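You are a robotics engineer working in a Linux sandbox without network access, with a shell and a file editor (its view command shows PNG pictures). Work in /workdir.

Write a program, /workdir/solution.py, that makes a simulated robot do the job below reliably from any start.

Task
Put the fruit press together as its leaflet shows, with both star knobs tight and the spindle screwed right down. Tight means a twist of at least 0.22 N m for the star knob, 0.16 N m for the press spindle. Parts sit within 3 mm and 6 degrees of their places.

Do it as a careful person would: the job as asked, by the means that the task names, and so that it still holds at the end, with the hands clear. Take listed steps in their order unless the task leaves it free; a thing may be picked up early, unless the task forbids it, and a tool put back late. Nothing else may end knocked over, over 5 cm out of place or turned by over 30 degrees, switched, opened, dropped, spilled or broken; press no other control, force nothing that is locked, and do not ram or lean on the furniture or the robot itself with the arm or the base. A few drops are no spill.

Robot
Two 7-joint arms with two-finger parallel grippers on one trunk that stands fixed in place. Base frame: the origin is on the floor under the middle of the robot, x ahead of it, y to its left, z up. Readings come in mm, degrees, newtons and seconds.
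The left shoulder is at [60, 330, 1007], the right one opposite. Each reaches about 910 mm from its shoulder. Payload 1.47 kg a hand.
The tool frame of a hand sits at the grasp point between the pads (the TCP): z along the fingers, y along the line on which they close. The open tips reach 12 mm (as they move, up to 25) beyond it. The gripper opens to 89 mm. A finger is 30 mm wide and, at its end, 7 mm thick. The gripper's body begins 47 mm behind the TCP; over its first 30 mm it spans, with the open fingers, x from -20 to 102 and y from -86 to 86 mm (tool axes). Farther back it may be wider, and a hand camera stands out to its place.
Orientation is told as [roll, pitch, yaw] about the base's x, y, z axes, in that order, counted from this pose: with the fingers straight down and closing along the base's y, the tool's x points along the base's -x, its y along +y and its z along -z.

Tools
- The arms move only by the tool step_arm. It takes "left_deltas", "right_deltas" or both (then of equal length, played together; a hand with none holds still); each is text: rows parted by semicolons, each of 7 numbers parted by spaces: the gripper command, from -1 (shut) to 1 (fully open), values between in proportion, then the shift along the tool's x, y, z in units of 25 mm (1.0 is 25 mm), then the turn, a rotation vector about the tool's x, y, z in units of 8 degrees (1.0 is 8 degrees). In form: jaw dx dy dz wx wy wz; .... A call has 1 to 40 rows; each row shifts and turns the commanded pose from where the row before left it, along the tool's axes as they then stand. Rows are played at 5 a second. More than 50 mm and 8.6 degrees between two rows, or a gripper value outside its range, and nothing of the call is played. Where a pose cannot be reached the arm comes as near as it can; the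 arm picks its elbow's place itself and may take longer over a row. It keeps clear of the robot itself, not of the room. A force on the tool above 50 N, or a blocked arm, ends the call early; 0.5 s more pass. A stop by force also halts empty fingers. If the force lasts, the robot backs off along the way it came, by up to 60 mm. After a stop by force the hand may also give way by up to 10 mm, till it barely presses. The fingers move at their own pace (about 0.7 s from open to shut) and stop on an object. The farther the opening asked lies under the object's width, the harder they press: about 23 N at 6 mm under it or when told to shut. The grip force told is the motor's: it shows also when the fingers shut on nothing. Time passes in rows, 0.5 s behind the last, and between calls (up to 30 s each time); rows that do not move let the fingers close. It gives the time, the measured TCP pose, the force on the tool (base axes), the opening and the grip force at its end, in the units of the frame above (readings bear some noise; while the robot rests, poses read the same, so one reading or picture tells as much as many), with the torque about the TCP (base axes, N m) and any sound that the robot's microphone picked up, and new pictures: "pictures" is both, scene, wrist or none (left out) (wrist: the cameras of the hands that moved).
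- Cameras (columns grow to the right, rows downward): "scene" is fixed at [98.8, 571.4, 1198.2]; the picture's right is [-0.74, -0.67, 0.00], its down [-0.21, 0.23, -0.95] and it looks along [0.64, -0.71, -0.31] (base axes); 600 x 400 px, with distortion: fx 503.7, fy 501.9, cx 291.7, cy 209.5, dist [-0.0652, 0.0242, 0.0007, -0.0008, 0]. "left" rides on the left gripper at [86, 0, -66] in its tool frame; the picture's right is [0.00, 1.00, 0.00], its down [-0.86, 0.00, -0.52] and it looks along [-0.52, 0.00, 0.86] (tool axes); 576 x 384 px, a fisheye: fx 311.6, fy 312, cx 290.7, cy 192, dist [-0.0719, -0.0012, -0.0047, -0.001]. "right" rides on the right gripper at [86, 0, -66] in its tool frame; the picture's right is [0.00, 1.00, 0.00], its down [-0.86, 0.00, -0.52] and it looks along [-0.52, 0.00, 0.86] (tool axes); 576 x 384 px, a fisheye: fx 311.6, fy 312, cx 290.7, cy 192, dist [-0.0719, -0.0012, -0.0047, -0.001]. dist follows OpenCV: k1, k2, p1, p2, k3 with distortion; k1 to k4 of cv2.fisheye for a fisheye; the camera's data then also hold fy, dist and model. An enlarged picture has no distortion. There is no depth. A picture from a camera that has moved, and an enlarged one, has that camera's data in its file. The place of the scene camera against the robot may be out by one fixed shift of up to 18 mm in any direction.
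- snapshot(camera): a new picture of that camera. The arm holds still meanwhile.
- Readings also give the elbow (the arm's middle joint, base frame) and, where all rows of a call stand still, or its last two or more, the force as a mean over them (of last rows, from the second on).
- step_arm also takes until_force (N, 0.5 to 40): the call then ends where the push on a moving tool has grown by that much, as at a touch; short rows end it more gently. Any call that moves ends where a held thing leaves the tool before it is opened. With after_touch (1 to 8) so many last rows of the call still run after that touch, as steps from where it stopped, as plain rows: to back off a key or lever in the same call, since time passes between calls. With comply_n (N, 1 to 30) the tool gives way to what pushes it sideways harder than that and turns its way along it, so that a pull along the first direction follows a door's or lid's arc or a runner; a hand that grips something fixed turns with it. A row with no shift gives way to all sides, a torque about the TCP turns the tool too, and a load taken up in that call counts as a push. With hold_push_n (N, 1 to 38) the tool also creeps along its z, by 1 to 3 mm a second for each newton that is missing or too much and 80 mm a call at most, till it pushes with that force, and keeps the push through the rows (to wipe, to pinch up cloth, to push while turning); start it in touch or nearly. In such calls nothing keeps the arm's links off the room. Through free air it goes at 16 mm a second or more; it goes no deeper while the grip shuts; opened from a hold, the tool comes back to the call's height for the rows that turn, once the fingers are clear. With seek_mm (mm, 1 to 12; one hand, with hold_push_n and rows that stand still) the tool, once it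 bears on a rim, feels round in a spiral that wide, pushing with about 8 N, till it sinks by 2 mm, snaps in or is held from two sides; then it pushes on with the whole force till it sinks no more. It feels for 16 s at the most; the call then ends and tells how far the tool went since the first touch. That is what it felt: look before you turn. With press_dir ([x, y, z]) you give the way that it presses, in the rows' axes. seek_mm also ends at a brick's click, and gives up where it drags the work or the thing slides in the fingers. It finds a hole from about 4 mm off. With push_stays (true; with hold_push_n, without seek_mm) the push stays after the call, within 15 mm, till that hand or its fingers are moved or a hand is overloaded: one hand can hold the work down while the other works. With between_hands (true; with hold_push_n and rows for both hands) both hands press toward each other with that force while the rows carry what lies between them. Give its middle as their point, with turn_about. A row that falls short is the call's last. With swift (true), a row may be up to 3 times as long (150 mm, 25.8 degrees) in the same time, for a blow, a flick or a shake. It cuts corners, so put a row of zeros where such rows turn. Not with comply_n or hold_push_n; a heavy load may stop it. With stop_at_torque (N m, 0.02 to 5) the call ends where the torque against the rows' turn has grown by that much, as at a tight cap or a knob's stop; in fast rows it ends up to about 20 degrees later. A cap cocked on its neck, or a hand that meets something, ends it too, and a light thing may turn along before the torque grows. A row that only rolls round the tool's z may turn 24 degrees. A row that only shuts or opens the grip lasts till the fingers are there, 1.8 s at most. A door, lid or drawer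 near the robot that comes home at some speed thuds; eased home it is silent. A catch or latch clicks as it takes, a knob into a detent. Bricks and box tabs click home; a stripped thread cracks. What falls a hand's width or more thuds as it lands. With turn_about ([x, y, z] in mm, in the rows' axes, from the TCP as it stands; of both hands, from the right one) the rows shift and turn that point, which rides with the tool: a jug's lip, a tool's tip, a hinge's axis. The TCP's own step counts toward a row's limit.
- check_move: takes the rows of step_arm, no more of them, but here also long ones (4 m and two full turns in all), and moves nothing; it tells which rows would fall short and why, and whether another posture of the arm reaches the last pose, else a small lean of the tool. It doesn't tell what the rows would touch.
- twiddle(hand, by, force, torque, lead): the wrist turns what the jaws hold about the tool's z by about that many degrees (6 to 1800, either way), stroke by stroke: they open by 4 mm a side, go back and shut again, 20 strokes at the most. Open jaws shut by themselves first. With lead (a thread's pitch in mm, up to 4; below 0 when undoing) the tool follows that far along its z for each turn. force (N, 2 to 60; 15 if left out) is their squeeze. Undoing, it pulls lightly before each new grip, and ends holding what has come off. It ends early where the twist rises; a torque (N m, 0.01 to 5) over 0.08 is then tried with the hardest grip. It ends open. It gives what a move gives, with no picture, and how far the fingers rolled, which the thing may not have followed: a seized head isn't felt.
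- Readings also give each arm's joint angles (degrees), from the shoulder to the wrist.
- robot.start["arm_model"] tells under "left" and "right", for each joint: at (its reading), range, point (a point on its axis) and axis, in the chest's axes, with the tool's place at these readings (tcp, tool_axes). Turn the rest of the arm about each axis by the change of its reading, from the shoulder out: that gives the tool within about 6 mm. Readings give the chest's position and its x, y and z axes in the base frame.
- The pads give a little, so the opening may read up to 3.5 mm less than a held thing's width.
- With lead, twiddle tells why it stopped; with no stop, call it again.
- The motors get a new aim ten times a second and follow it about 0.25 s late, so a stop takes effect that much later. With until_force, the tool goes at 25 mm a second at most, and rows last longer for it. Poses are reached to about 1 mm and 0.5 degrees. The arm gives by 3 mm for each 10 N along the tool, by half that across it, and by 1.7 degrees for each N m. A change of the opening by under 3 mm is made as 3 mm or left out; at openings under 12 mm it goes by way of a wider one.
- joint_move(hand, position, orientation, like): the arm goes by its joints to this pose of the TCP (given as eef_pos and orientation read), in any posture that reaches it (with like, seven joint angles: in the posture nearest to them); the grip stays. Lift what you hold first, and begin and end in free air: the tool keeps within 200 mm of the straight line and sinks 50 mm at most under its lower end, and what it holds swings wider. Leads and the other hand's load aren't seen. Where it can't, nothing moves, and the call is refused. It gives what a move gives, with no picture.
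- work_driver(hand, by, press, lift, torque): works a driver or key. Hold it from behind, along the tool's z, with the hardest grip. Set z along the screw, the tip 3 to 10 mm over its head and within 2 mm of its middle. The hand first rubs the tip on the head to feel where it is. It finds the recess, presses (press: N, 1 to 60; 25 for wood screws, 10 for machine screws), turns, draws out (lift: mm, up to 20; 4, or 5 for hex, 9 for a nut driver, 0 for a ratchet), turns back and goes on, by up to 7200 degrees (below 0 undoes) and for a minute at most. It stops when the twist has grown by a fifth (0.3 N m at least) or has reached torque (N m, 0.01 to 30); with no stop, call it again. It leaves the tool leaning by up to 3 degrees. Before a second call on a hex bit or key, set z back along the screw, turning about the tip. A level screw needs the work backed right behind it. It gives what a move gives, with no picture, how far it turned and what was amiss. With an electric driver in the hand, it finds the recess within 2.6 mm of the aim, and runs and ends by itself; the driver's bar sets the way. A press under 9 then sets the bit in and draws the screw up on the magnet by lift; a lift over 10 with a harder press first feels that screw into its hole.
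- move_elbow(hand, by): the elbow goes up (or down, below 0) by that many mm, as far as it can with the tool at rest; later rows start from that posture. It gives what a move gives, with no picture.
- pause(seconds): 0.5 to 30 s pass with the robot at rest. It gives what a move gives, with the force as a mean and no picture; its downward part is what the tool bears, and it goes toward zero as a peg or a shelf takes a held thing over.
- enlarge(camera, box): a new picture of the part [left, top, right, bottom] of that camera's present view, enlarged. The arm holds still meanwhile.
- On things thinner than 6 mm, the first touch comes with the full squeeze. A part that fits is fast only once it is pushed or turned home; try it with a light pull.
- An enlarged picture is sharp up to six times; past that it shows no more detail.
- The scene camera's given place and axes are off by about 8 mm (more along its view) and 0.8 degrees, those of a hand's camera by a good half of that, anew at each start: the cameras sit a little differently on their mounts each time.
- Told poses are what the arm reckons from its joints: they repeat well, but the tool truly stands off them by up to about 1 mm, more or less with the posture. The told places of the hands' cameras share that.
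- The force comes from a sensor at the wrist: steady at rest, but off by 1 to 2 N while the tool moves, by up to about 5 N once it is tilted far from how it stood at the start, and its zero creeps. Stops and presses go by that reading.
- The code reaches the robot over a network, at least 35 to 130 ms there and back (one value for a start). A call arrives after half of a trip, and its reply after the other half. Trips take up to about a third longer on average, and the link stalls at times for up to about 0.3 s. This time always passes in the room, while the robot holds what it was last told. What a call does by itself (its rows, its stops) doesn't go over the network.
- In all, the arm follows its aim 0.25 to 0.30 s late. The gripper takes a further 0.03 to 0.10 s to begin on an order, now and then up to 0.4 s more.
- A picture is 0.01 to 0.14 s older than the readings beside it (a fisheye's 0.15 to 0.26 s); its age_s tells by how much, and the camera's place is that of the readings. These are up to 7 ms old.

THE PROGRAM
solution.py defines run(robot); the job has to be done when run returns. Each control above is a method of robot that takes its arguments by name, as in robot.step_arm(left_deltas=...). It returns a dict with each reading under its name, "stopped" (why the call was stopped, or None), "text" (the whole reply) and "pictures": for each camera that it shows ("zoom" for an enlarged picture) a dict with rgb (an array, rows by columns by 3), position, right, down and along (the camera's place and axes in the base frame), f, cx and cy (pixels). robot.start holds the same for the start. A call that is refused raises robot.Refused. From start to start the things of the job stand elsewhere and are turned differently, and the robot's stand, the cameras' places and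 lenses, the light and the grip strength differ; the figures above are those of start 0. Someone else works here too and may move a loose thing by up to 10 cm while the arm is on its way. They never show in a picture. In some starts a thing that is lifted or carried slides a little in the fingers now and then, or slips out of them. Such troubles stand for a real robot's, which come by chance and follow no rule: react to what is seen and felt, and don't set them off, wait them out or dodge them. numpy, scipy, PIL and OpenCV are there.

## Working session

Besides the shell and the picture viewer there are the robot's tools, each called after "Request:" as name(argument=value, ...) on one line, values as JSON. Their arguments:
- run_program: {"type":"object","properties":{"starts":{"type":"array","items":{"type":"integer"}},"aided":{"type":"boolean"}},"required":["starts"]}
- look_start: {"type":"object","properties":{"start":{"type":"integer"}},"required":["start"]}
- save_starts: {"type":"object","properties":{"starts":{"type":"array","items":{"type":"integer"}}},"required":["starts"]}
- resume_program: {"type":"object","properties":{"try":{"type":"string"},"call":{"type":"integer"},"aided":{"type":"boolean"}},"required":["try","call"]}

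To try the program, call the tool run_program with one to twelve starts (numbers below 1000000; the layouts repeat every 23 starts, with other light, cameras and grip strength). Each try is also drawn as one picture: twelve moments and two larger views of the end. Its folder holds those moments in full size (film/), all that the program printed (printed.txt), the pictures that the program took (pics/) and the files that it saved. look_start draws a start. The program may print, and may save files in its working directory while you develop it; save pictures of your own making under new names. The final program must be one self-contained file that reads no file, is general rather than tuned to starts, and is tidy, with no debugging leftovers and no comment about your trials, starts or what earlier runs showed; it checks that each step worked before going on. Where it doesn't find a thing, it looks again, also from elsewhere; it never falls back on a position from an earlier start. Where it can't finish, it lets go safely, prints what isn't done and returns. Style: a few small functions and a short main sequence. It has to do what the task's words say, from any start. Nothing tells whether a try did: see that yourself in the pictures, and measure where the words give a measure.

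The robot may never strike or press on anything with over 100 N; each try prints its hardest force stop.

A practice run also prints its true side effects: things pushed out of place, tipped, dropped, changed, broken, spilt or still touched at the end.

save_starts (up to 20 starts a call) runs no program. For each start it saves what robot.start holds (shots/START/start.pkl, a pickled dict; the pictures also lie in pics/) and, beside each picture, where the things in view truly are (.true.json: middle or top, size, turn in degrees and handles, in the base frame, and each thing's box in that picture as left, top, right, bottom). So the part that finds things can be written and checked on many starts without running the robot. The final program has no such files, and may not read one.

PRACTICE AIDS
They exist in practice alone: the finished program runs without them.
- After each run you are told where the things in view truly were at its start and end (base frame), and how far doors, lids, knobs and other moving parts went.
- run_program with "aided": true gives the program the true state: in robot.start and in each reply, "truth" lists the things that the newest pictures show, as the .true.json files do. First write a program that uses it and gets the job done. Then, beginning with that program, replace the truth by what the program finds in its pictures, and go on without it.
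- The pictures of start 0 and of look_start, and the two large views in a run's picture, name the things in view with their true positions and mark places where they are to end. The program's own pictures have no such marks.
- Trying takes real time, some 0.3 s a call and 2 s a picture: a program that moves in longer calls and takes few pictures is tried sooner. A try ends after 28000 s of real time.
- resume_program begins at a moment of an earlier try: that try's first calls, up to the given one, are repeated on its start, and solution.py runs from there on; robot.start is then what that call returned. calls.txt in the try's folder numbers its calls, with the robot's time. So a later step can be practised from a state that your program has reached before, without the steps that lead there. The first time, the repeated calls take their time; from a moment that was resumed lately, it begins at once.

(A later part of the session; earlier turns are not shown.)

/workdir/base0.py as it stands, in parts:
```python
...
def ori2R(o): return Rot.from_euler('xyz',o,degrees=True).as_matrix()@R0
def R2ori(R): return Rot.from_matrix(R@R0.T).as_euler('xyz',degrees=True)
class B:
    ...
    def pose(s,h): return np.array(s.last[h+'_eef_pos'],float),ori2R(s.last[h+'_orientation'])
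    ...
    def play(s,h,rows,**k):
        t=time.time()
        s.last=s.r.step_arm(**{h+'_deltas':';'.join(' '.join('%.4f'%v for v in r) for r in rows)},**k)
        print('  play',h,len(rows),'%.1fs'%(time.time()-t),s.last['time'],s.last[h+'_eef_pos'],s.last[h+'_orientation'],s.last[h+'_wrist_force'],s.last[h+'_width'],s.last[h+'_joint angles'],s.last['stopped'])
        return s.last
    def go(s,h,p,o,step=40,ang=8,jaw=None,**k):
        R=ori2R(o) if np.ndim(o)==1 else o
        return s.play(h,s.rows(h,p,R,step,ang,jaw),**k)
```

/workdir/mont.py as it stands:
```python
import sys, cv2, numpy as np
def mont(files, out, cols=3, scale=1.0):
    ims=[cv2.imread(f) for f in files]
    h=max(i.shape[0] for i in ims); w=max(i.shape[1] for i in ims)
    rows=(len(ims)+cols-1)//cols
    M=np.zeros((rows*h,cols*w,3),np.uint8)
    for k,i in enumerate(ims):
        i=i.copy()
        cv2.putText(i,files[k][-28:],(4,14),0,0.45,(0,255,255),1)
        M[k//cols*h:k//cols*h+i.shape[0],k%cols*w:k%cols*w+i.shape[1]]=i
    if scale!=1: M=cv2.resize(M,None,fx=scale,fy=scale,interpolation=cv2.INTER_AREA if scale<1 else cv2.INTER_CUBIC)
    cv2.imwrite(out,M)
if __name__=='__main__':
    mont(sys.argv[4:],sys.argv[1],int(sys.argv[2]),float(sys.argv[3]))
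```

View /workdir/tmp/m.png

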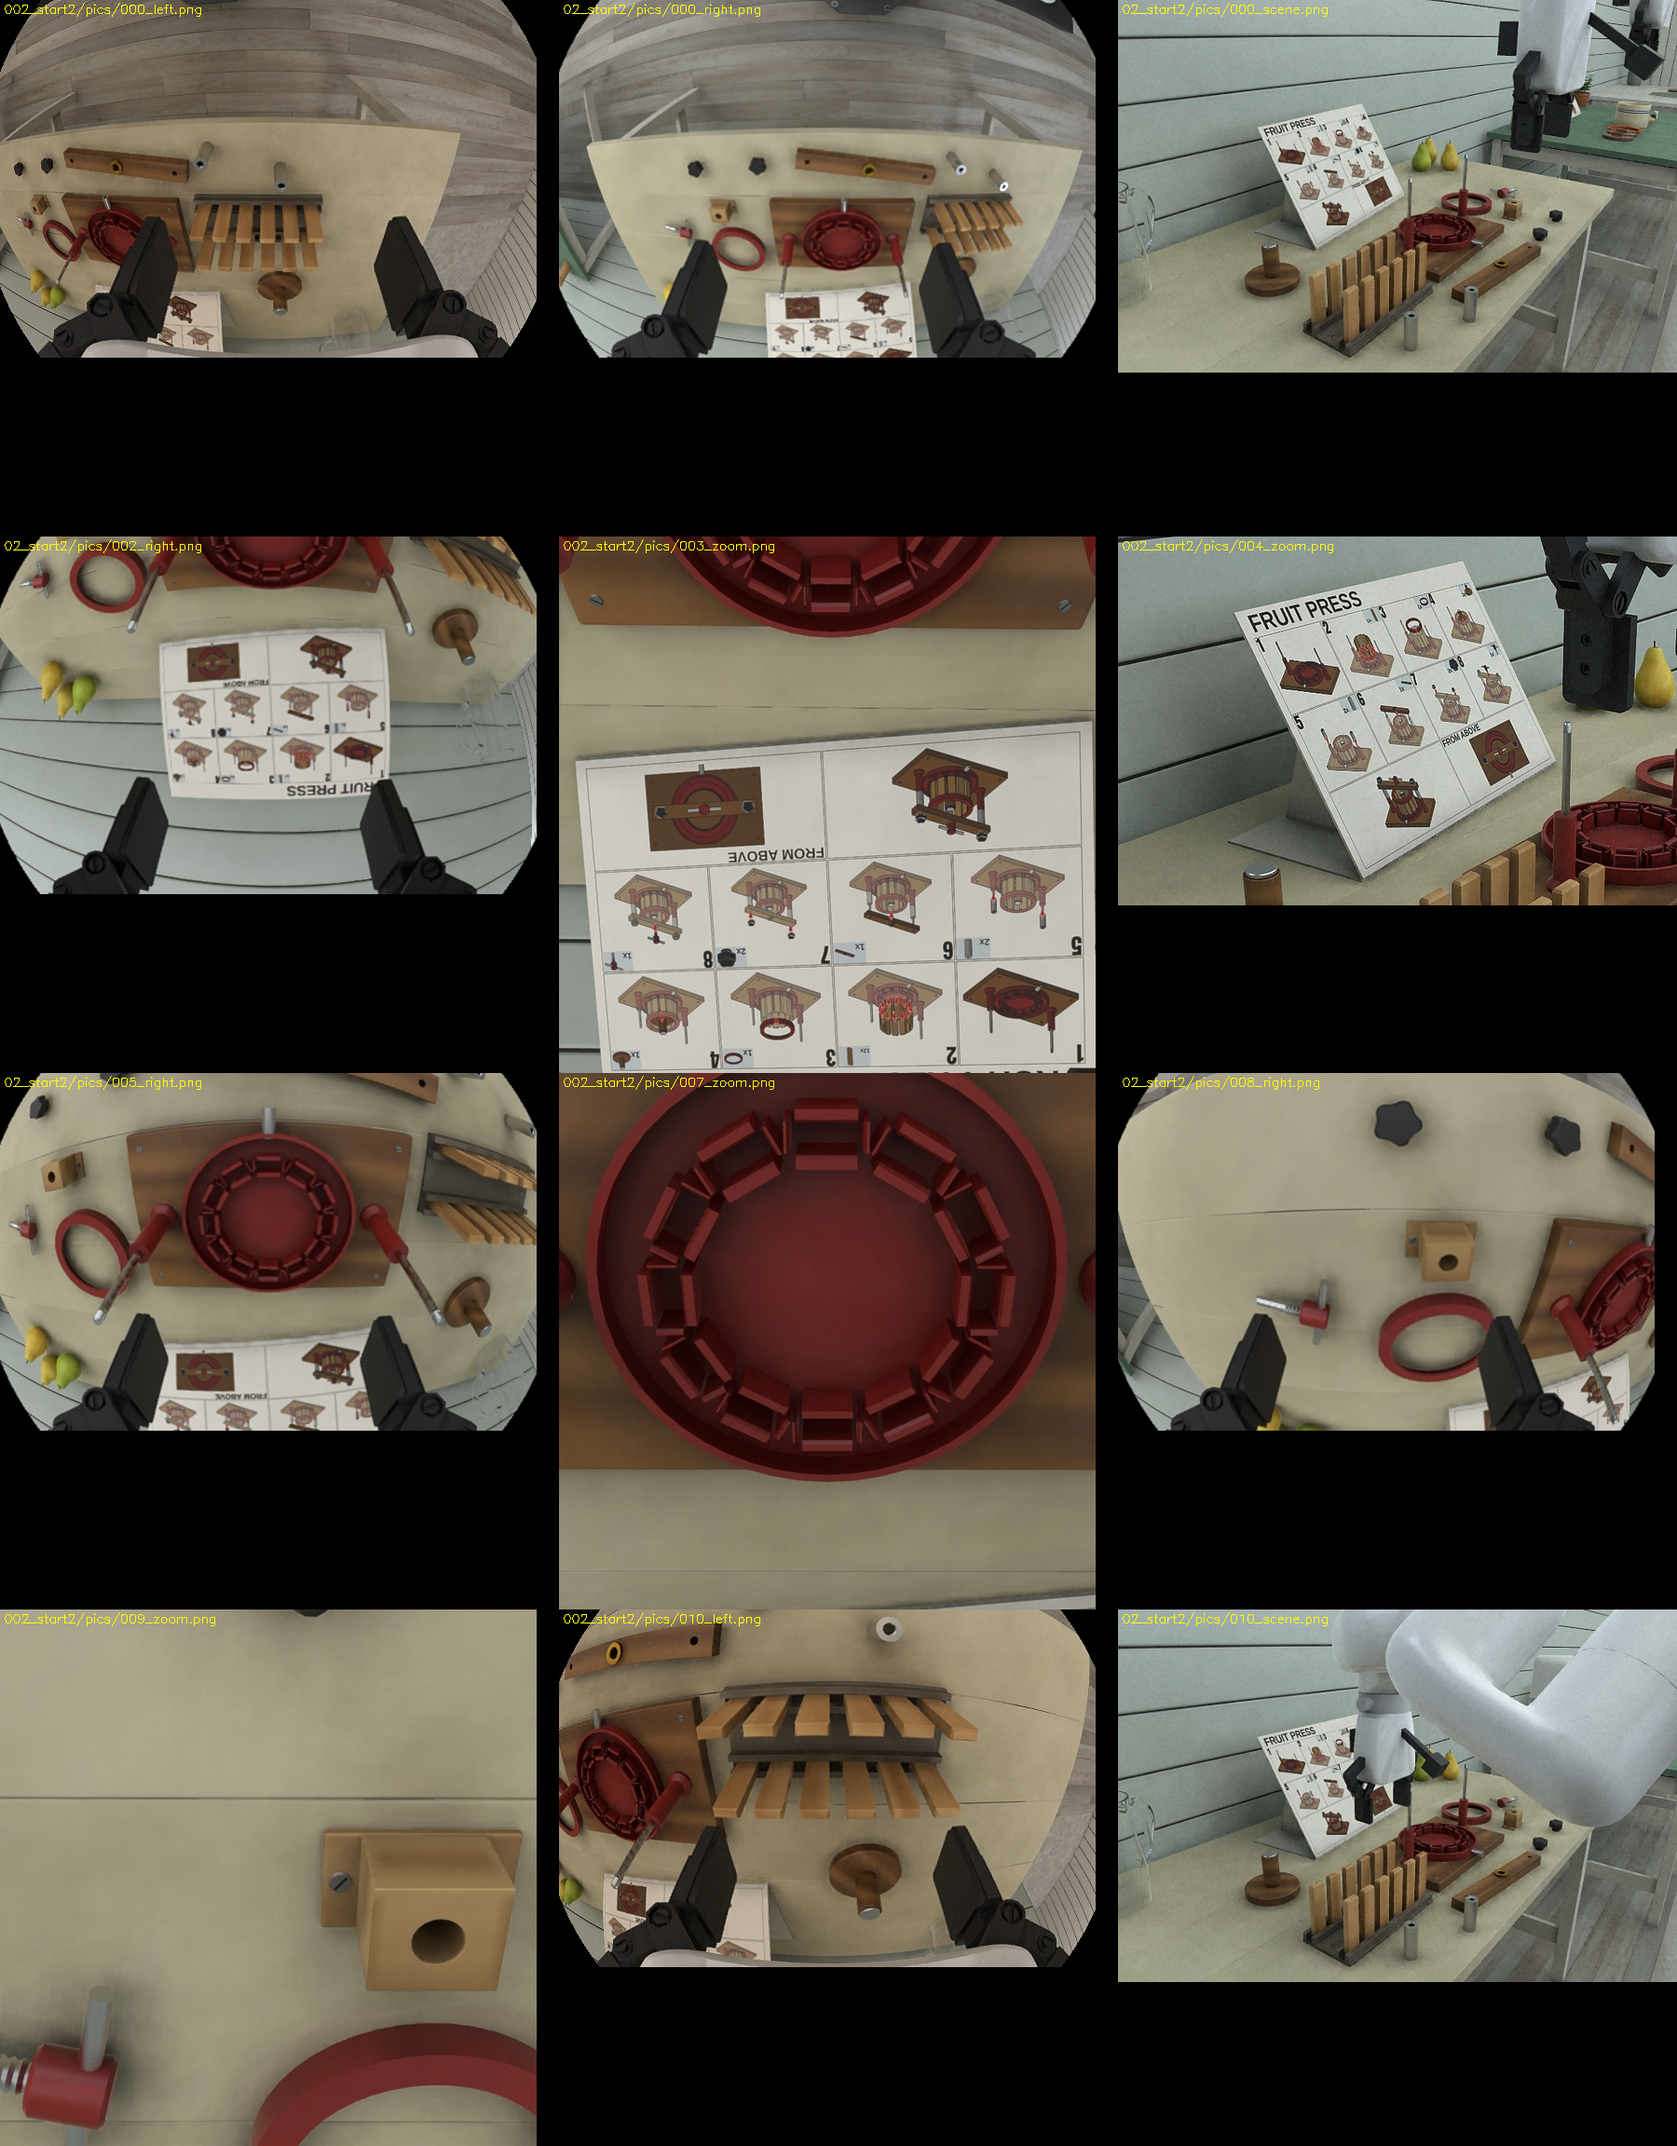

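```bash
cd /workdir; cat >> base0.py <<'E'
def cam_pose(p,R):
    return p+R@np.array([86,0,-66.])
def project(pic,P):
    P=np.atleast_2d(P)-pic['position']
    c=np.stack([P@pic['right'],P@pic['down'],P@pic['along']],-1)
    if pic.get('model')=='fisheye':
        r=np.hypot(c[:,0],c[:,1]); th=np.arctan2(r,c[:,2]); k=pic['dist']
        d=th*(1+k[0]*th**2+k[1]*th**4+k[2]*th**6+k[3]*th**8)/np.maximum(r,1e-9)
        return np.stack([pic['f']*c[:,0]*d+pic['cx'],pic['fy']*c[:,1]*d+pic['cy']],-1)
    return np.stack([pic['f']*c[:,0]/c[:,2]+pic['cx'],pic.get('fy',pic['f'])*c[:,1]/c[:,2]+pic['cy']],-1)
CAM_R=np.array([[0,1,0],[-.8557,0,-.5175],[-.5175,0,.8557]]).T
def zoom(b,h,P,half):
    p,R=b.pose(h); pic=dict(b.r.start['pictures'][h]); A=R@CAM_R
    pic.update(position=cam_pose(p,R),right=A[:,0],down=A[:,1],along=A[:,2])
    u=project(pic,np.array(P,float))[0]; w=half/np.linalg.norm(np.array(P)-pic['position'])*pic['f']
    box=[max(0,u[0]-w),max(0,u[1]-w),min(576,u[0]+w),min(384,u[1]+w)]
    z=b.r.enlarge(camera=h,box=[int(v) for v in box]); print('zoom',box,z['text'])
    return z['pictures']['zoom']
def viewpose(P,dist,pitch,yaw):
    R=ori2R([0,pitch,yaw]); return np.array(P)-dist*(R@CAM_R)[:,2]-R@np.array([86,0,-66.]),R
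E
cat base0.py > solution.py; cat >> solution.py <<'E'
def run(robot):
    b=B(robot)
    r=b.go('left',[450,350,1100],[0,0,0])
    r=b.go('right',[740,-100,1050],[0,-35,0],pictures='wrist')
    for box in ([160,100,300,240],[290,100,430,240],[160,190,300,330],[290,190,430,330]):
        robot.enlarge(camera='right',box=box)
    r=b.go('right',[520,-400,1000],[0,-35,0])
    r=b.go('right',[480,-400,830],[0,-40,0],pictures='wrist')
    zoom(b,'right',[535,-400,750],40)
    zoom(b,'right',[730,-500,750],60)
    zoom(b,'right',[660,-370,760],50)
    zoom(b,'right',[786,-358,750],90)
    r=b.go('right',[480,-100,860],[0,-45,0],pictures='wrist')
    zoom(b,'right',[720,-100,820],150)
    zoom(b,'right',[720,-100,770],90)
    zoom(b,'right',[545,-54,760],50)
    r=b.go('right',[720,-480,950],[0,31,0],pictures='wrist')
    zoom(b,'right',[730,-500,750],60)
    zoom(b,'right',[786,-358,750],90)
E
```

```text
(no output)
```

Request:
run_program(starts=[2])

```text
start 2: the program ran to its end; ended at 18 s after 19 calls; force stops 0; side effects: none; picture: runs/003_start2/film.png
truly, at the start (base frame, mm): basket stave middle [634.0, 300.0, 796.0], turned -90.0 degrees; basket stave middle [634.0, 262.0, 796.0], turned -90.0 degrees; basket stave middle [634.0, 224.0, 796.0], turned -90.0 degrees; basket stave middle [634.0, 186.0, 796.0], turned -90.0 degrees; basket stave middle [634.0, 148.0, 796.0], turned -90.0 degrees; basket stave middle [634.0, 110.0, 796.0], turned -90.0 degrees; basket stave middle [706.0, 300.0, 796.0], turned -90.0 degrees; basket stave middle [706.0, 262.0, 796.0], turned -90.0 degrees; basket stave middle [706.0, 224.0, 796.0], turned -90.0 degrees; basket stave middle [706.0, 186.0, 796.0], turned -90.0 degrees; basket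 stave middle [706.0, 148.0, 796.0], turned -90.0 degrees; basket stave middle [706.0, 110.0, 796.0], turned -90.0 degrees; basket hoop middle [786.0, -358.0, 749.0], turned 160.0 degrees; pressing plate middle [884.0, 251.0, 782.0], turned -135.0 degrees; press crossbeam middle [545.0, -54.0, 754.0], turned -98.0 degrees; spacer sleeve middle [523.0, 122.0, 770.0], turned 20.0 degrees
truly, at the end (base frame, mm): basket stave middle [634.0, 300.0, 796.0], turned -90.0 degrees; basket stave middle [634.0, 262.0, 796.0], turned -90.0 degrees; basket stave middle [634.0, 224.0, 796.0], turned -90.0 degrees; basket stave middle [634.0, 186.0, 796.0], turned -90.0 degrees; basket stave middle [634.0, 148.0, 796.0], turned -90.0 degrees; basket stave middle [634.0, 110.0, 796.0], turned -90.0 degrees; basket stave middle [706.0, 300.0, 796.0], turned -90.0 degrees; basket stave middle [706.0, 262.0, 796.0], turned -90.0 degrees; basket stave middle [706.0, 224.0, 796.0], turned -90.0 degrees; basket stave middle [706.0, 186.0, 796.0], turned -90.0 degrees; basket stave middle [706.0, 148.0, 796.0], turned -90.0 degrees; basket stave middle [706.0, 110.0, 796.0], turned -90.0 degrees; basket hoop middle [786.0, -358.0, 749.0], turned 160.0 degrees; pressing plate middle [884.0, 251.0, 782.0], turned -135.0 degrees; press crossbeam middle [545.0, -54.0, 754.0], turned -98.0 degrees; spacer sleeve middle [523.0, 122.0, 770.0], turned 20.0 degrees
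  play left 4 1.4s 1.4 [449.9, 350.6, 1099.9] [-0.2, -0.1, -0.1] [-0.2, -0.6, 0.4] 88.8 [81.5, -44.3, -55.2, 109.7, -35.2, 97.6, -149.9] None
  play right 10 4.6s 4.7 [739.7, -99.0, 1051.0] [0.1, -35.0, 0.1] [-0.1, -0.3, -0.2] 88.8 [43.0, 27.4, -27.8, 83.7, 0.5, 38.5, -158.8] None
  play right 10 3.7s 8.4 [520.2, -399.6, 999.2] [0.0, -35.1, -0.2] [-0.1, 0.0, 0.4] 88.8 [34.7, -29.6, -45.5, 146.1, -34.5, 23.5, -165.1] None
  play right 5 3.4s 9.9 [479.3, -399.6, 830.4] [-0.2, -39.9, 0.2] [0.3, -0.4, 0.4] 88.8 [18.3, 7.5, -41.9, 162.9, -36.7, -32.4, -163.1] None
zoom [np.float64(221.28824925112386), np.float64(90.9844643271285), np.float64(359.2335286306429), np.float64(228.92974370664754)] 3.90 times; it has an f, cx and cy of its own
zoom [np.float64(158.55379993599067), np.float64(179.6017002676859), np.float64(256.85313087476857), np.float64(277.9010312064638)] 5.06 times; it has an f, cx and cy of its own
zoom [np.float64(269.38500563174455), np.float64(172.83131272635387), np.float64(373.9797986982268), np.float64(277.4261057928361)] 5.20 times; it has an f, cx and cy of its own
zoom [np.float64(255.09444039775485), np.float64(172.3798219994519), np.float64(387.3930698522872), np.float64(304.6784514539842)] 3.99 times; it has an f, cx and cy of its own
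  play right 8 4.8s 13.4 [480.0, -103.3, 859.9] [0.2, -44.9, -0.3] [-0.1, -0.2, 0.2] 88.8 [118.5, 31.0, -75.2, 153.6, 22.6, -12.9, -149.3] None
zoom [np.float64(160.04289790806385), np.float64(110.3907811555753), np.float64(428.2904759889948), np.float64(378.6383592365063)] 1.63 times; it has an f, cx and cy of its own
zoom [np.float64(215.14135828100925), np.float64(121.90650472959695), np.float64(372.8166020806044), np.float64(279.58174852919217)] 3.45 times; it has an f, cx and cy of its own
zoom [np.float64(290.3058400141159), np.float64(47.02535365005221), np.float64(447.00535177000404), np.float64(203.7248654059403)] 2.92 times; it has an f, cx and cy of its own
  play right 12 6.4s 17.6 [675.0, -409.0, 933.7] [-0.2, 16.8, -0.2] [0.1, 0.2, 0.2] 88.8 [-20.5, 64.3, 54.8, 31.6, -46.3, 112.4, -174.6] None
zoom [np.float64(138.77765572155278), np.float64(179.79580435698387), np.float64(259.3410407493545), np.float64(300.35918938478557)] 3.87 times; it has an f, cx and cy of its own
zoom [np.float64(254.95278896309696), np.float64(204.0809712220357), np.float64(426.6103287783019), np.float64(375.73851103724064)] 2.53 times; it has an f, cx and cy of its own
```

```bash
cd /workdir; ls runs/003_start2/pics/*.png; python3 - <<'E'
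import cv2,glob,numpy as np
f=sorted(glob.glob('/workdir/runs/003_start2/pics/*zoom.png'))
i=[cv2.imread(x) for x in f]
M=np.vstack([np.hstack(i[0:2]),np.hstack(i[2:4])])[::-1,::-1]
cv2.imwrite('/workdir/tmp/m.png',M)
import sys; sys.path.insert(0,'/workdir')
from mont import mont
mont(f[4:],'/workdir/tmp/m2.png',3)
E
```

```text
runs/003_start2/pics/000_left.png
runs/003_start2/pics/000_right.png
runs/003_start2/pics/000_scene.png
runs/003_start2/pics/002_right.png
runs/003_start2/pics/003_zoom.png
runs/003_start2/pics/004_zoom.png
runs/003_start2/pics/005_zoom.png
runs/003_start2/pics/006_zoom.png
runs/003_start2/pics/009_right.png
runs/003_start2/pics/010_zoom.png
runs/003_start2/pics/012_zoom.png
runs/003_start2/pics/013_zoom.png
runs/003_start2/pics/014_zoom.png
runs/003_start2/pics/015_right.png
runs/003_start2/pics/016_zoom.png
runs/003_start2/pics/017_zoom.png
runs/003_start2/pics/018_zoom.png
runs/003_start2/pics/019_right.png
runs/003_start2/pics/021_zoom.png
runs/003_start2/pics/022_zoom.png
```

View /workdir/tmp/m.png

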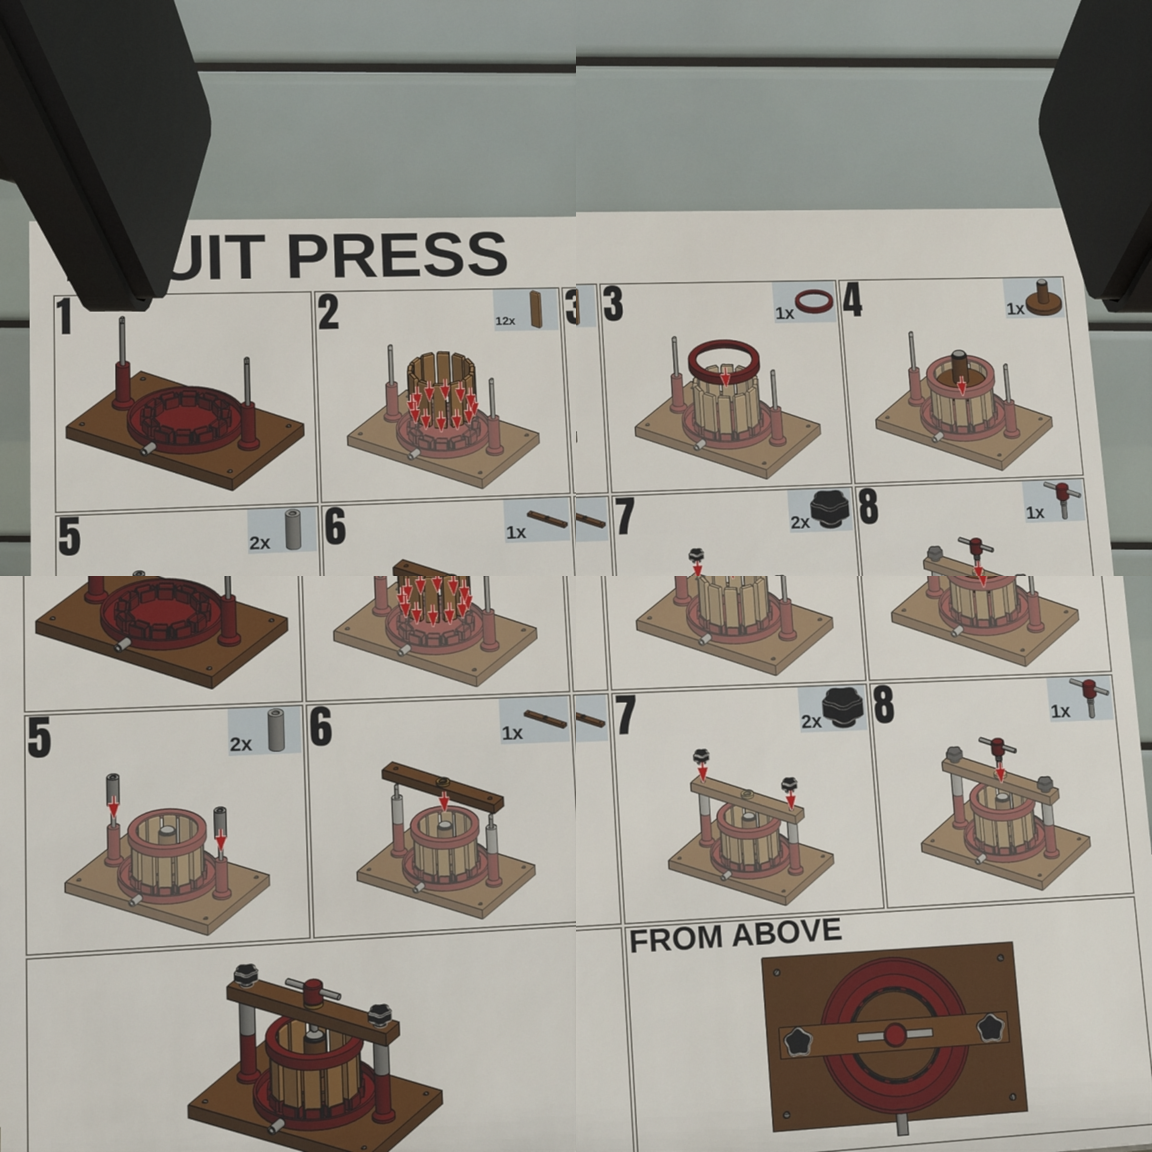

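View /workdir/tmp/m2.png

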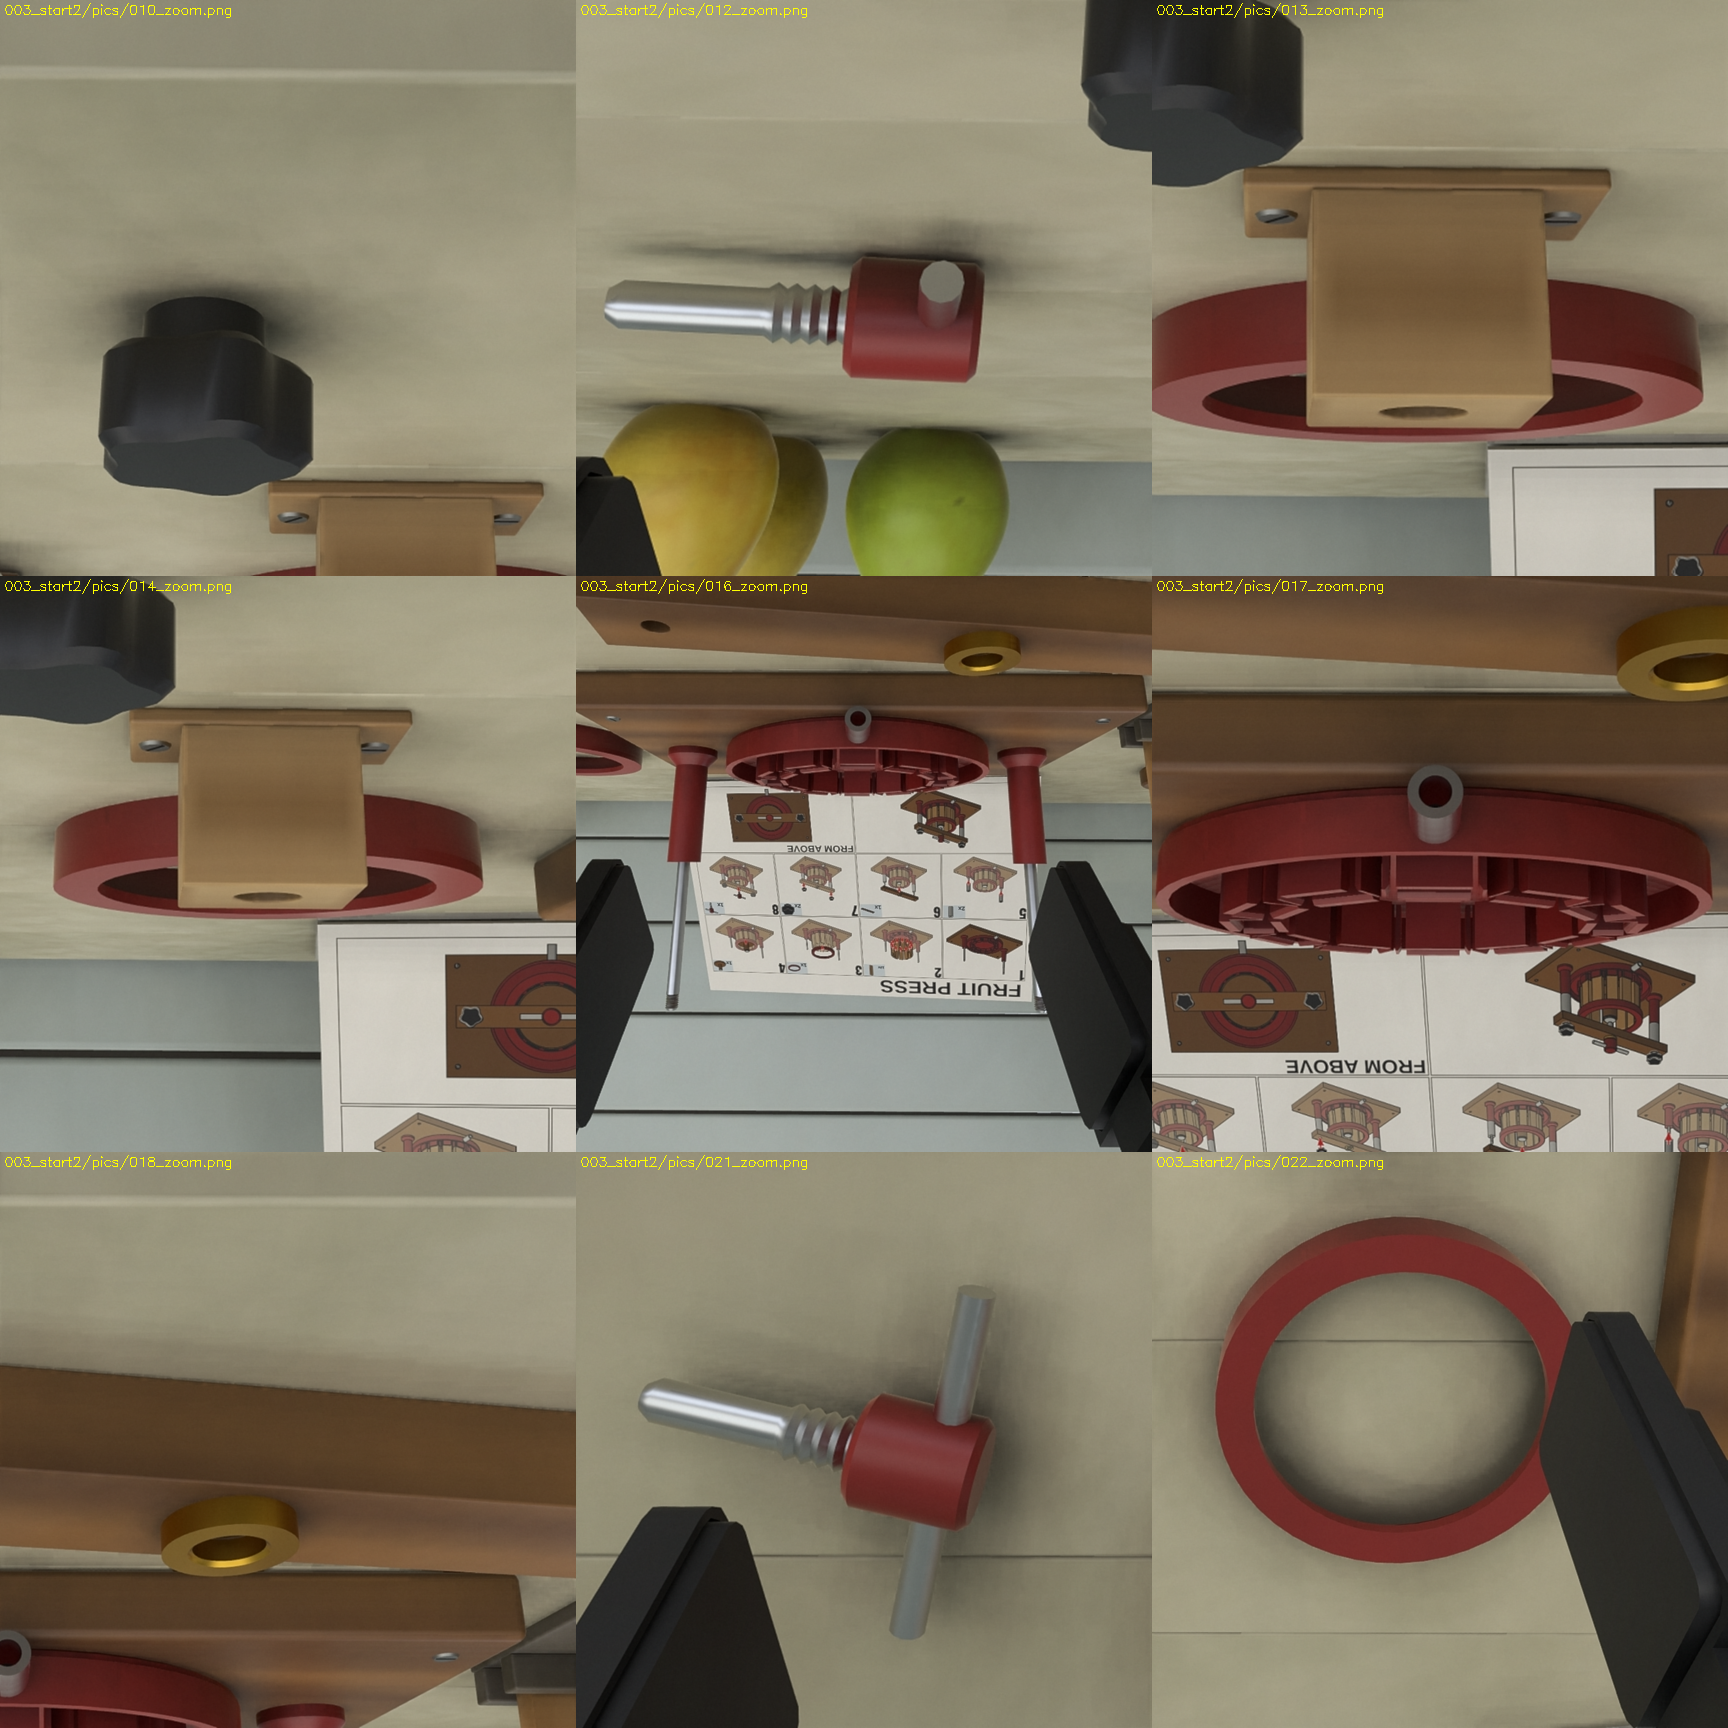

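```bash
cd /workdir; python3 - <<'E'
import pickle,numpy as np
np.set_printoptions(precision=1,suppress=True,linewidth=200)
for s in range(20):
    d=pickle.load(open(f'shots/{s}/start.pkl','rb'))
    m=d['arm_model']
    P=np.array(m['left']['point'])
    print(s,d['chest position'],m['left']['point'][0],m['right']['point'][0],d['left_eef_pos'],d['right_eef_pos'],d['left_orientation'],np.linalg.norm(np.diff(np.vstack([P,m['left']['tcp']]),axis=0),axis=1),d['pictures']['scene']['position'],d['pictures']['left']['f'],d['pictures']['right']['f'],d['right_joint angles'][6],d['left_joint angles'][6])
E
cat > dev.py <<'E'
import json,cv2,numpy as np
np.set_printoptions(precision=2,suppress=True,linewidth=200)
def load(f):
    f=f.replace('.png','').replace('.json','')
    p=json.load(open(f+'.json'))
    for k in('position','right','down','along','dist'):
        if k in p: p[k]=np.array(p[k],float)
    p['rgb']=cv2.imread(f+'.png')[:,:,::-1].copy(); return p
def ray(p,u):
    x=(u[0]-p['cx'])/p['f']; y=(u[1]-p['cy'])/p.get('fy',p['f'])
    if p.get('model')=='fisheye':
        x,y=cv2.fisheye.undistortPoints(np.array([[[x,y]]]),np.eye(3),p['dist'])[0,0]
    d=p['right']*x+p['down']*y+p['along']; return d/np.linalg.norm(d)
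def onz(p,u,z):
    d=ray(p,u); return p['position']+d*(z-p['position'][2])/d[2]
def tri(obs):
    A=np.zeros((3,3));b=np.zeros(3)
    for p,u in obs:
        d=ray(p,u);M=np.eye(3)-np.outer(d,d);A+=M;b+=M@p['position']
    return np.linalg.solve(A,b)
E
python3 - <<'E'
import sys; sys.path.insert(0,'/workdir')
from dev import *
a=load('/workdir/runs/002_start2/pics/005_right'); b=load('/workdir/runs/003_start2/pics/016_zoom'); z=load('/workdir/runs/002_start2/pics/007_zoom')
k=1800/1706
print('rod tip',tri([(a,(101*k,1341*k-1152)),(b,(672-576,1008-576))]))
print('screw',tri([(a,(141*k,1169*k-1152)),(b,(613-576,718-576))]),tri([(a,(406*k,1170*k-1152)),(b,(1103-576,720-576))]))
print('dish',onz(z,(841*k-600,1300*k-1152),780))
E
```

```text
0 [-0.0, 0.1, 1007.0] [60.0, 330.0, 0.0] [60.0, -330.0, 0.0] [367.3, 136.0, 1139.8] [370.6, -126.3, 1175.1] [0.0, -0.1, 0.0] [  0.  293.   52.5 351.2   0.  123.2 149.8] [  98.8  571.4 1198.2] 311.6 311.6 -141.4 -140.4
1 [-0.0, 0.0, 1007.0] [60.0, 330.0, 0.0] [60.0, -330.0, 0.0] [403.4, 227.3, 1085.4] [372.6, -122.2, 1159.2] [0.0, -0.1, 0.0] [  0.  293.   52.5 351.2   0.  123.2 149.8] [ 322.  1166.  1155.4] 311.6 311.6 -140.5 -135.4
2 [0.0, -0.1, 1006.9] [60.0, 330.0, 0.0] [60.0, -330.0, 0.0] [401.1, 230.6, 1102.3] [368.4, -132.1, 1175.1] [0.0, -0.1, -0.1] [  0.  292.9  52.5 351.1   0.  123.3 149.8] [ 228.8  721.8 1198.9] 311.6 311.6 -140.9 -135.4
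3 [0.0, -0.0, 1007.2] [60.0, 330.0, 0.0] [60.0, -330.0, 0.0] [338.9, 618.0, 1117.2] [373.6, -117.8, 1118.1] [0.0, -0.1, 0.0] [  0.  293.   52.5 351.1   0.  123.3 149.8] [ -93.4  831.3 1124.9] 311.6 311.6 -140.6 133.9
4 [-0.1, 0.1, 1007.0] [60.0, 330.0, 0.0] [60.0, -330.0, 0.0] [364.5, 285.1, 1132.3] [383.9, -77.6, 1147.0] [0.0, -0.1, -0.1] [  0.  293.   52.4 351.1   0.  123.3 149.8] [ -41.3 -927.4 1351.8] 311.6 311.6 -141.5 -144.0
5 [-0.1, -0.1, 1007.0] [60.0, 330.0, 0.0] [60.0, -330.0, 0.0] [348.6, 177.9, 1173.2] [348.1, -179.3, 1169.6] [0.0, 0.0, 0.0] [  0.  293.   52.5 351.2   0.  123.2 149.8] [ 320.6  659.4 1221.4] 311.6 311.6 -138.6 -137.6
6 [0.1, -0.1, 1007.2] [60.0, 330.0, 0.0] [60.0, -330.0, 0.0] [421.0, 192.6, 1077.5] [384.2, -75.3, 1128.0] [0.0, 0.0, 0.0] [  0.  293.   52.5 351.2   0.  123.2 149.8] [ 202.6 -897.7 1195.3] 311.6 311.6 -141.6 -136.6
7 [-0.1, 0.0, 1006.9] [60.0, 330.0, 0.0] [60.0, -330.0, 0.0] [349.0, 177.1, 1140.0] [350.6, -175.4, 1141.2] [0.0, 0.1, 0.0] [  0.  293.   52.5 351.2   0.  123.3 149.8] [  35.3  868.8 1419.3] 311.6 311.6 -138.3 -139.9
8 [0.2, -0.0, 1007.0] [60.0, 330.0, 0.0] [60.0, -330.0, 0.0] [408.6, 216.8, 1073.2] [378.5, -99.3, 1100.5] [-0.1, -0.1, -0.2] [  0.  293.   52.5 351.2   0.  123.2 149.8] [ 277.   739.3 1318. ] 311.6 311.6 -140.4 -139.3
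9 [-0.2, 0.0, 1007.0] [60.0, 330.0, 0.0] [60.0, -330.0, 0.0] [383.9, 258.7, 1092.6] [372.5, -122.5, 1095.2] [0.1, 0.0, 0.0] [  0.  293.   52.5 351.1   0.  123.3 149.8] [ 153.7 -790.4 1146.7] 311.6 311.6 -140.2 -139.1
10 [-0.1, -0.1, 1007.0] [60.0, 330.0, 0.0] [60.0, -330.0, 0.0] [380.1, 264.9, 1066.1] [318.5, -32.5, 1173.4] [0.0, 0.0, 0.0] [  0.  293.   52.5 351.2   0.  123.3 149.8] [ 183.3 -823.  1163.5] 311.6 311.6 -131.6 -144.1
11 [-0.0, -0.1, 1006.9] [60.0, 330.0, 0.0] [60.0, -330.0, 0.0] [417.0, 200.2, 1152.8] [375.2, -110.9, 1090.2] [0.0, 0.1, 0.0] [  0.  293.   52.5 351.1   0.  123.3 149.8] [ 123.  -764.4 1102.5] 311.6 311.6 -139.8 -139.5
12 [0.0, -0.2, 1006.9] [60.0, 330.0, 0.0] [60.0, -330.0, 0.0] [418.6, 197.2, 1071.2] [365.7, -139.7, 1139.5] [0.0, 0.0, -0.1] [  0.  293.   52.5 351.2   0.  123.2 149.8] [  83.1  610.1 1164.1] 311.6 311.6 -140.5 -135.4
13 [-0.0, -0.0, 1006.9] [60.0, 330.0, 0.0] [60.0, -330.0, 0.0] [378.3, 266.4, 1123.1] [388.1, -53.3, 1099.5] [0.0, -0.1, 0.0] [  0.  293.   52.6 351.1   0.  123.2 149.8] [ 107.5 1066.5 1154. ] 311.6 311.6 -140.4 -141.4
14 [0.0, -0.1, 1006.9] [60.0, 330.0, 0.0] [60.0, -330.0, 0.0] [378.5, 265.8, 1124.5] [378.9, -97.0, 1093.6] [0.0, 0.0, -0.1] [  0.  293.   52.5 351.1   0.  123.2 149.8] [ 498.4  855.9 1292.7] 311.6 311.6 -140.1 -139.3
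15 [0.0, 0.1, 1006.9] [60.0, 330.0, 0.0] [60.0, -330.0, 0.0] [383.5, 259.2, 1098.6] [382.0, -87.5, 1076.3] [0.0, 0.0, 0.0] [  0.  293.   52.5 351.1   0.  123.2 149.8] [ 274.8 -776.1 1212.3] 311.6 311.6 -141.2 -141.1
16 [0.1, -0.1, 1007.0] [60.0, 330.0, 0.0] [60.0, -330.0, 0.0] [293.9, 655.2, 1165.0] [387.8, -55.1, 1075.0] [0.0, 0.1, 0.0] [  0.  293.   52.4 351.2   0.  123.3 149.8] [  183.9 -1175.3  1533.4] 311.6 311.6 -140.5 131.5
17 [0.2, 0.1, 1007.0] [60.0, 330.0, 0.0] [60.0, -330.0, 0.0] [324.9, 630.2, 1111.5] [379.3, -98.5, 1134.2] [0.1, 0.0, -0.1] [  0.  293.   52.5 351.2   0.  123.2 149.8] [ 152.4 -926.8 1278.9] 311.6 311.6 -142.5 131.9
18 [0.0, -0.0, 1007.2] [60.0, 330.0, 0.0] [60.0, -330.0, 0.0] [319.4, 635.7, 1106.9] [374.6, -115.1, 1108.1] [0.0, 0.0, 0.0] [  0.  293.   52.6 351.1   0.  123.2 149.8] [ 287.5 -937.7 1405.8] 311.6 311.6 -140.3 132.8
19 [-0.0, 0.0, 1006.9] [60.0, 330.0, 0.0] [60.0, -330.0, 0.0] [403.5, 226.5, 1067.1] [364.5, -142.9, 1094.7] [0.0, -0.1, 0.0] [  0.  293.   52.5 351.2   0.  123.2 149.8] [ 185.2 -835.3 1247.9] 311.6 311.6 -139.6 -135.3
rod tip [ 723.61 -217.64  931.53]
screw [ 646.42 -239.56  764.85] [648.94  35.2  766.41]
dish [ 722.   -102.86  780.  ]
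```

```bash
cd /workdir; cat >> base0.py <<'E'
def lean(psi,th):
    p,t=np.radians([psi,th])
    z=np.array([np.sin(t)*np.cos(p),np.sin(t)*np.sin(p),-np.cos(t)]); x=np.array([np.cos(t)*np.cos(p),np.cos(t)*np.sin(p),np.sin(t)])
    return np.stack([x,np.cross(z,x),z],1)
def jm(b,h,p,R,like=None):
    t=time.time()
    k={} if like is None else dict(like=like)
    try: b.last=b.r.joint_move(hand=h,position=[float(v) for v in p],orientation=[float(v) for v in R2ori(R)],**k)
    except b.r.Refused as e: print('refused',e); return
    s=b; print('  jm',h,'%.1fs'%(time.time()-t),s.last['time'],s.last[h+'_eef_pos'],s.last[h+'_orientation'],s.last[h+'_joint angles'],s.last[h+'_elbow'],s.last['stopped'])
def gos(b,h,p,R,settle=2,**k):
    rows=b.rows(h,p,R,jaw=k.pop('jaw',None),step=k.pop('step',45)); rows+=[[b.jaw[h],0,0,0,0,0,0]]*settle
    r=b.play(h,rows,**k); p1,R1=b.pose(h); print('     err',(p1-p).round(1),np.degrees(Rot.from_matrix(R1@R.T).as_rotvec()).round(1),r[h+'_elbow']); return r
LOG=[]
def shot(b,h,P,half,tag):
    z=zoom(b,h,P,half); LOG.append(dict(tag=tag,hand=h,pic=z,read={k:v for k,v in b.last.items() if k not in('pictures','text')}))
    pickle.dump(LOG,open('log.pkl','wb'))
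E
sed -i "s/; print('zoom',box,z\['text'\])/; b.last={**b.last,**z}/" base0.py
cat base0.py > solution.py; cat >> solution.py <<'E'
def run(robot):
    b=B(robot)
    C=np.array([720,-100,770.])
    jm(b,'left',[420,450,1080],lean(0,30),[0,0,0,110,0,60,0])
    jm(b,'right',[560,-150,1020],lean(20,30),[20,0,0,110,0,60,0])
    for p,psi,th,half in [([690,-110,960],20,31,130),([680,-100,900],0,25,110),([620,-150,960],20,55,150),([690,-190,1000],70,45,150),([620,-60,980],-40,40,150),([600,-120,960],100,20,150),([600,-110,950],170,-10,150)]:
        gos(b,'right',np.array(p,float),lean(psi,th)); shot(b,'right',C,half,'base')
    jm(b,'right',[560,-350,1000],lean(0,30),[0,0,0,110,0,60,0])
    for p,psi,th,P,half in [([500,-380,880],0,31,[535,-400,760],40),([690,-500,880],0,31,[730,-500,750],60),([740,-360,900],0,31,[786,-358,750],90),([620,-370,900],0,31,[660,-370,780],50),([520,-60,960],20,31,[545,-54,760],150)]:
        gos(b,'right',np.array(p,float),lean(psi,th)); shot(b,'right',P,half,'part'); print([ (t['name'],t['centre'],t['size'],t['foot_top_z'],t['tilt'],t.get('handles')) for t in b.last.get('truth',[]) if t['name']!='basket stave'])
    gos(b,'right',np.array([450,-400,1050.]),lean(0,30))
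    for p,psi,th,P,half in [([640,200,980],0,31,[670,205,800],130),([800,250,940],0,50,[884,251,780],70),([500,130,900],-20,31,[523,122,790],40),([680,-50,1000],-30,40,C,150),([640,0,1000],-80,40,C,150),([600,0,980],10,40,C,150)]:
        gos(b,'left',np.array(p,float),lean(psi,th)); shot(b,'left',P,half,'left'); print([ (t['name'],t['centre'],t['size'],t['foot_top_z'],t['tilt'],t.get('handles')) for t in b.last.get('truth',[]) if t['name']!='basket stave'])
    # look at the right gripper
    gos(b,'left',np.array([480,200,1050.]),lean(-90,80))
    for psi,jaw in ((0,-.55),(-90,-.55),(-90,1)):
        gos(b,'right',np.array([480,-120,1000.]),lean(psi,0),jaw=jaw,settle=4)
        shot(b,'left',[480,-120,1090],170,'grip')
E
```

```text
(no output)
```

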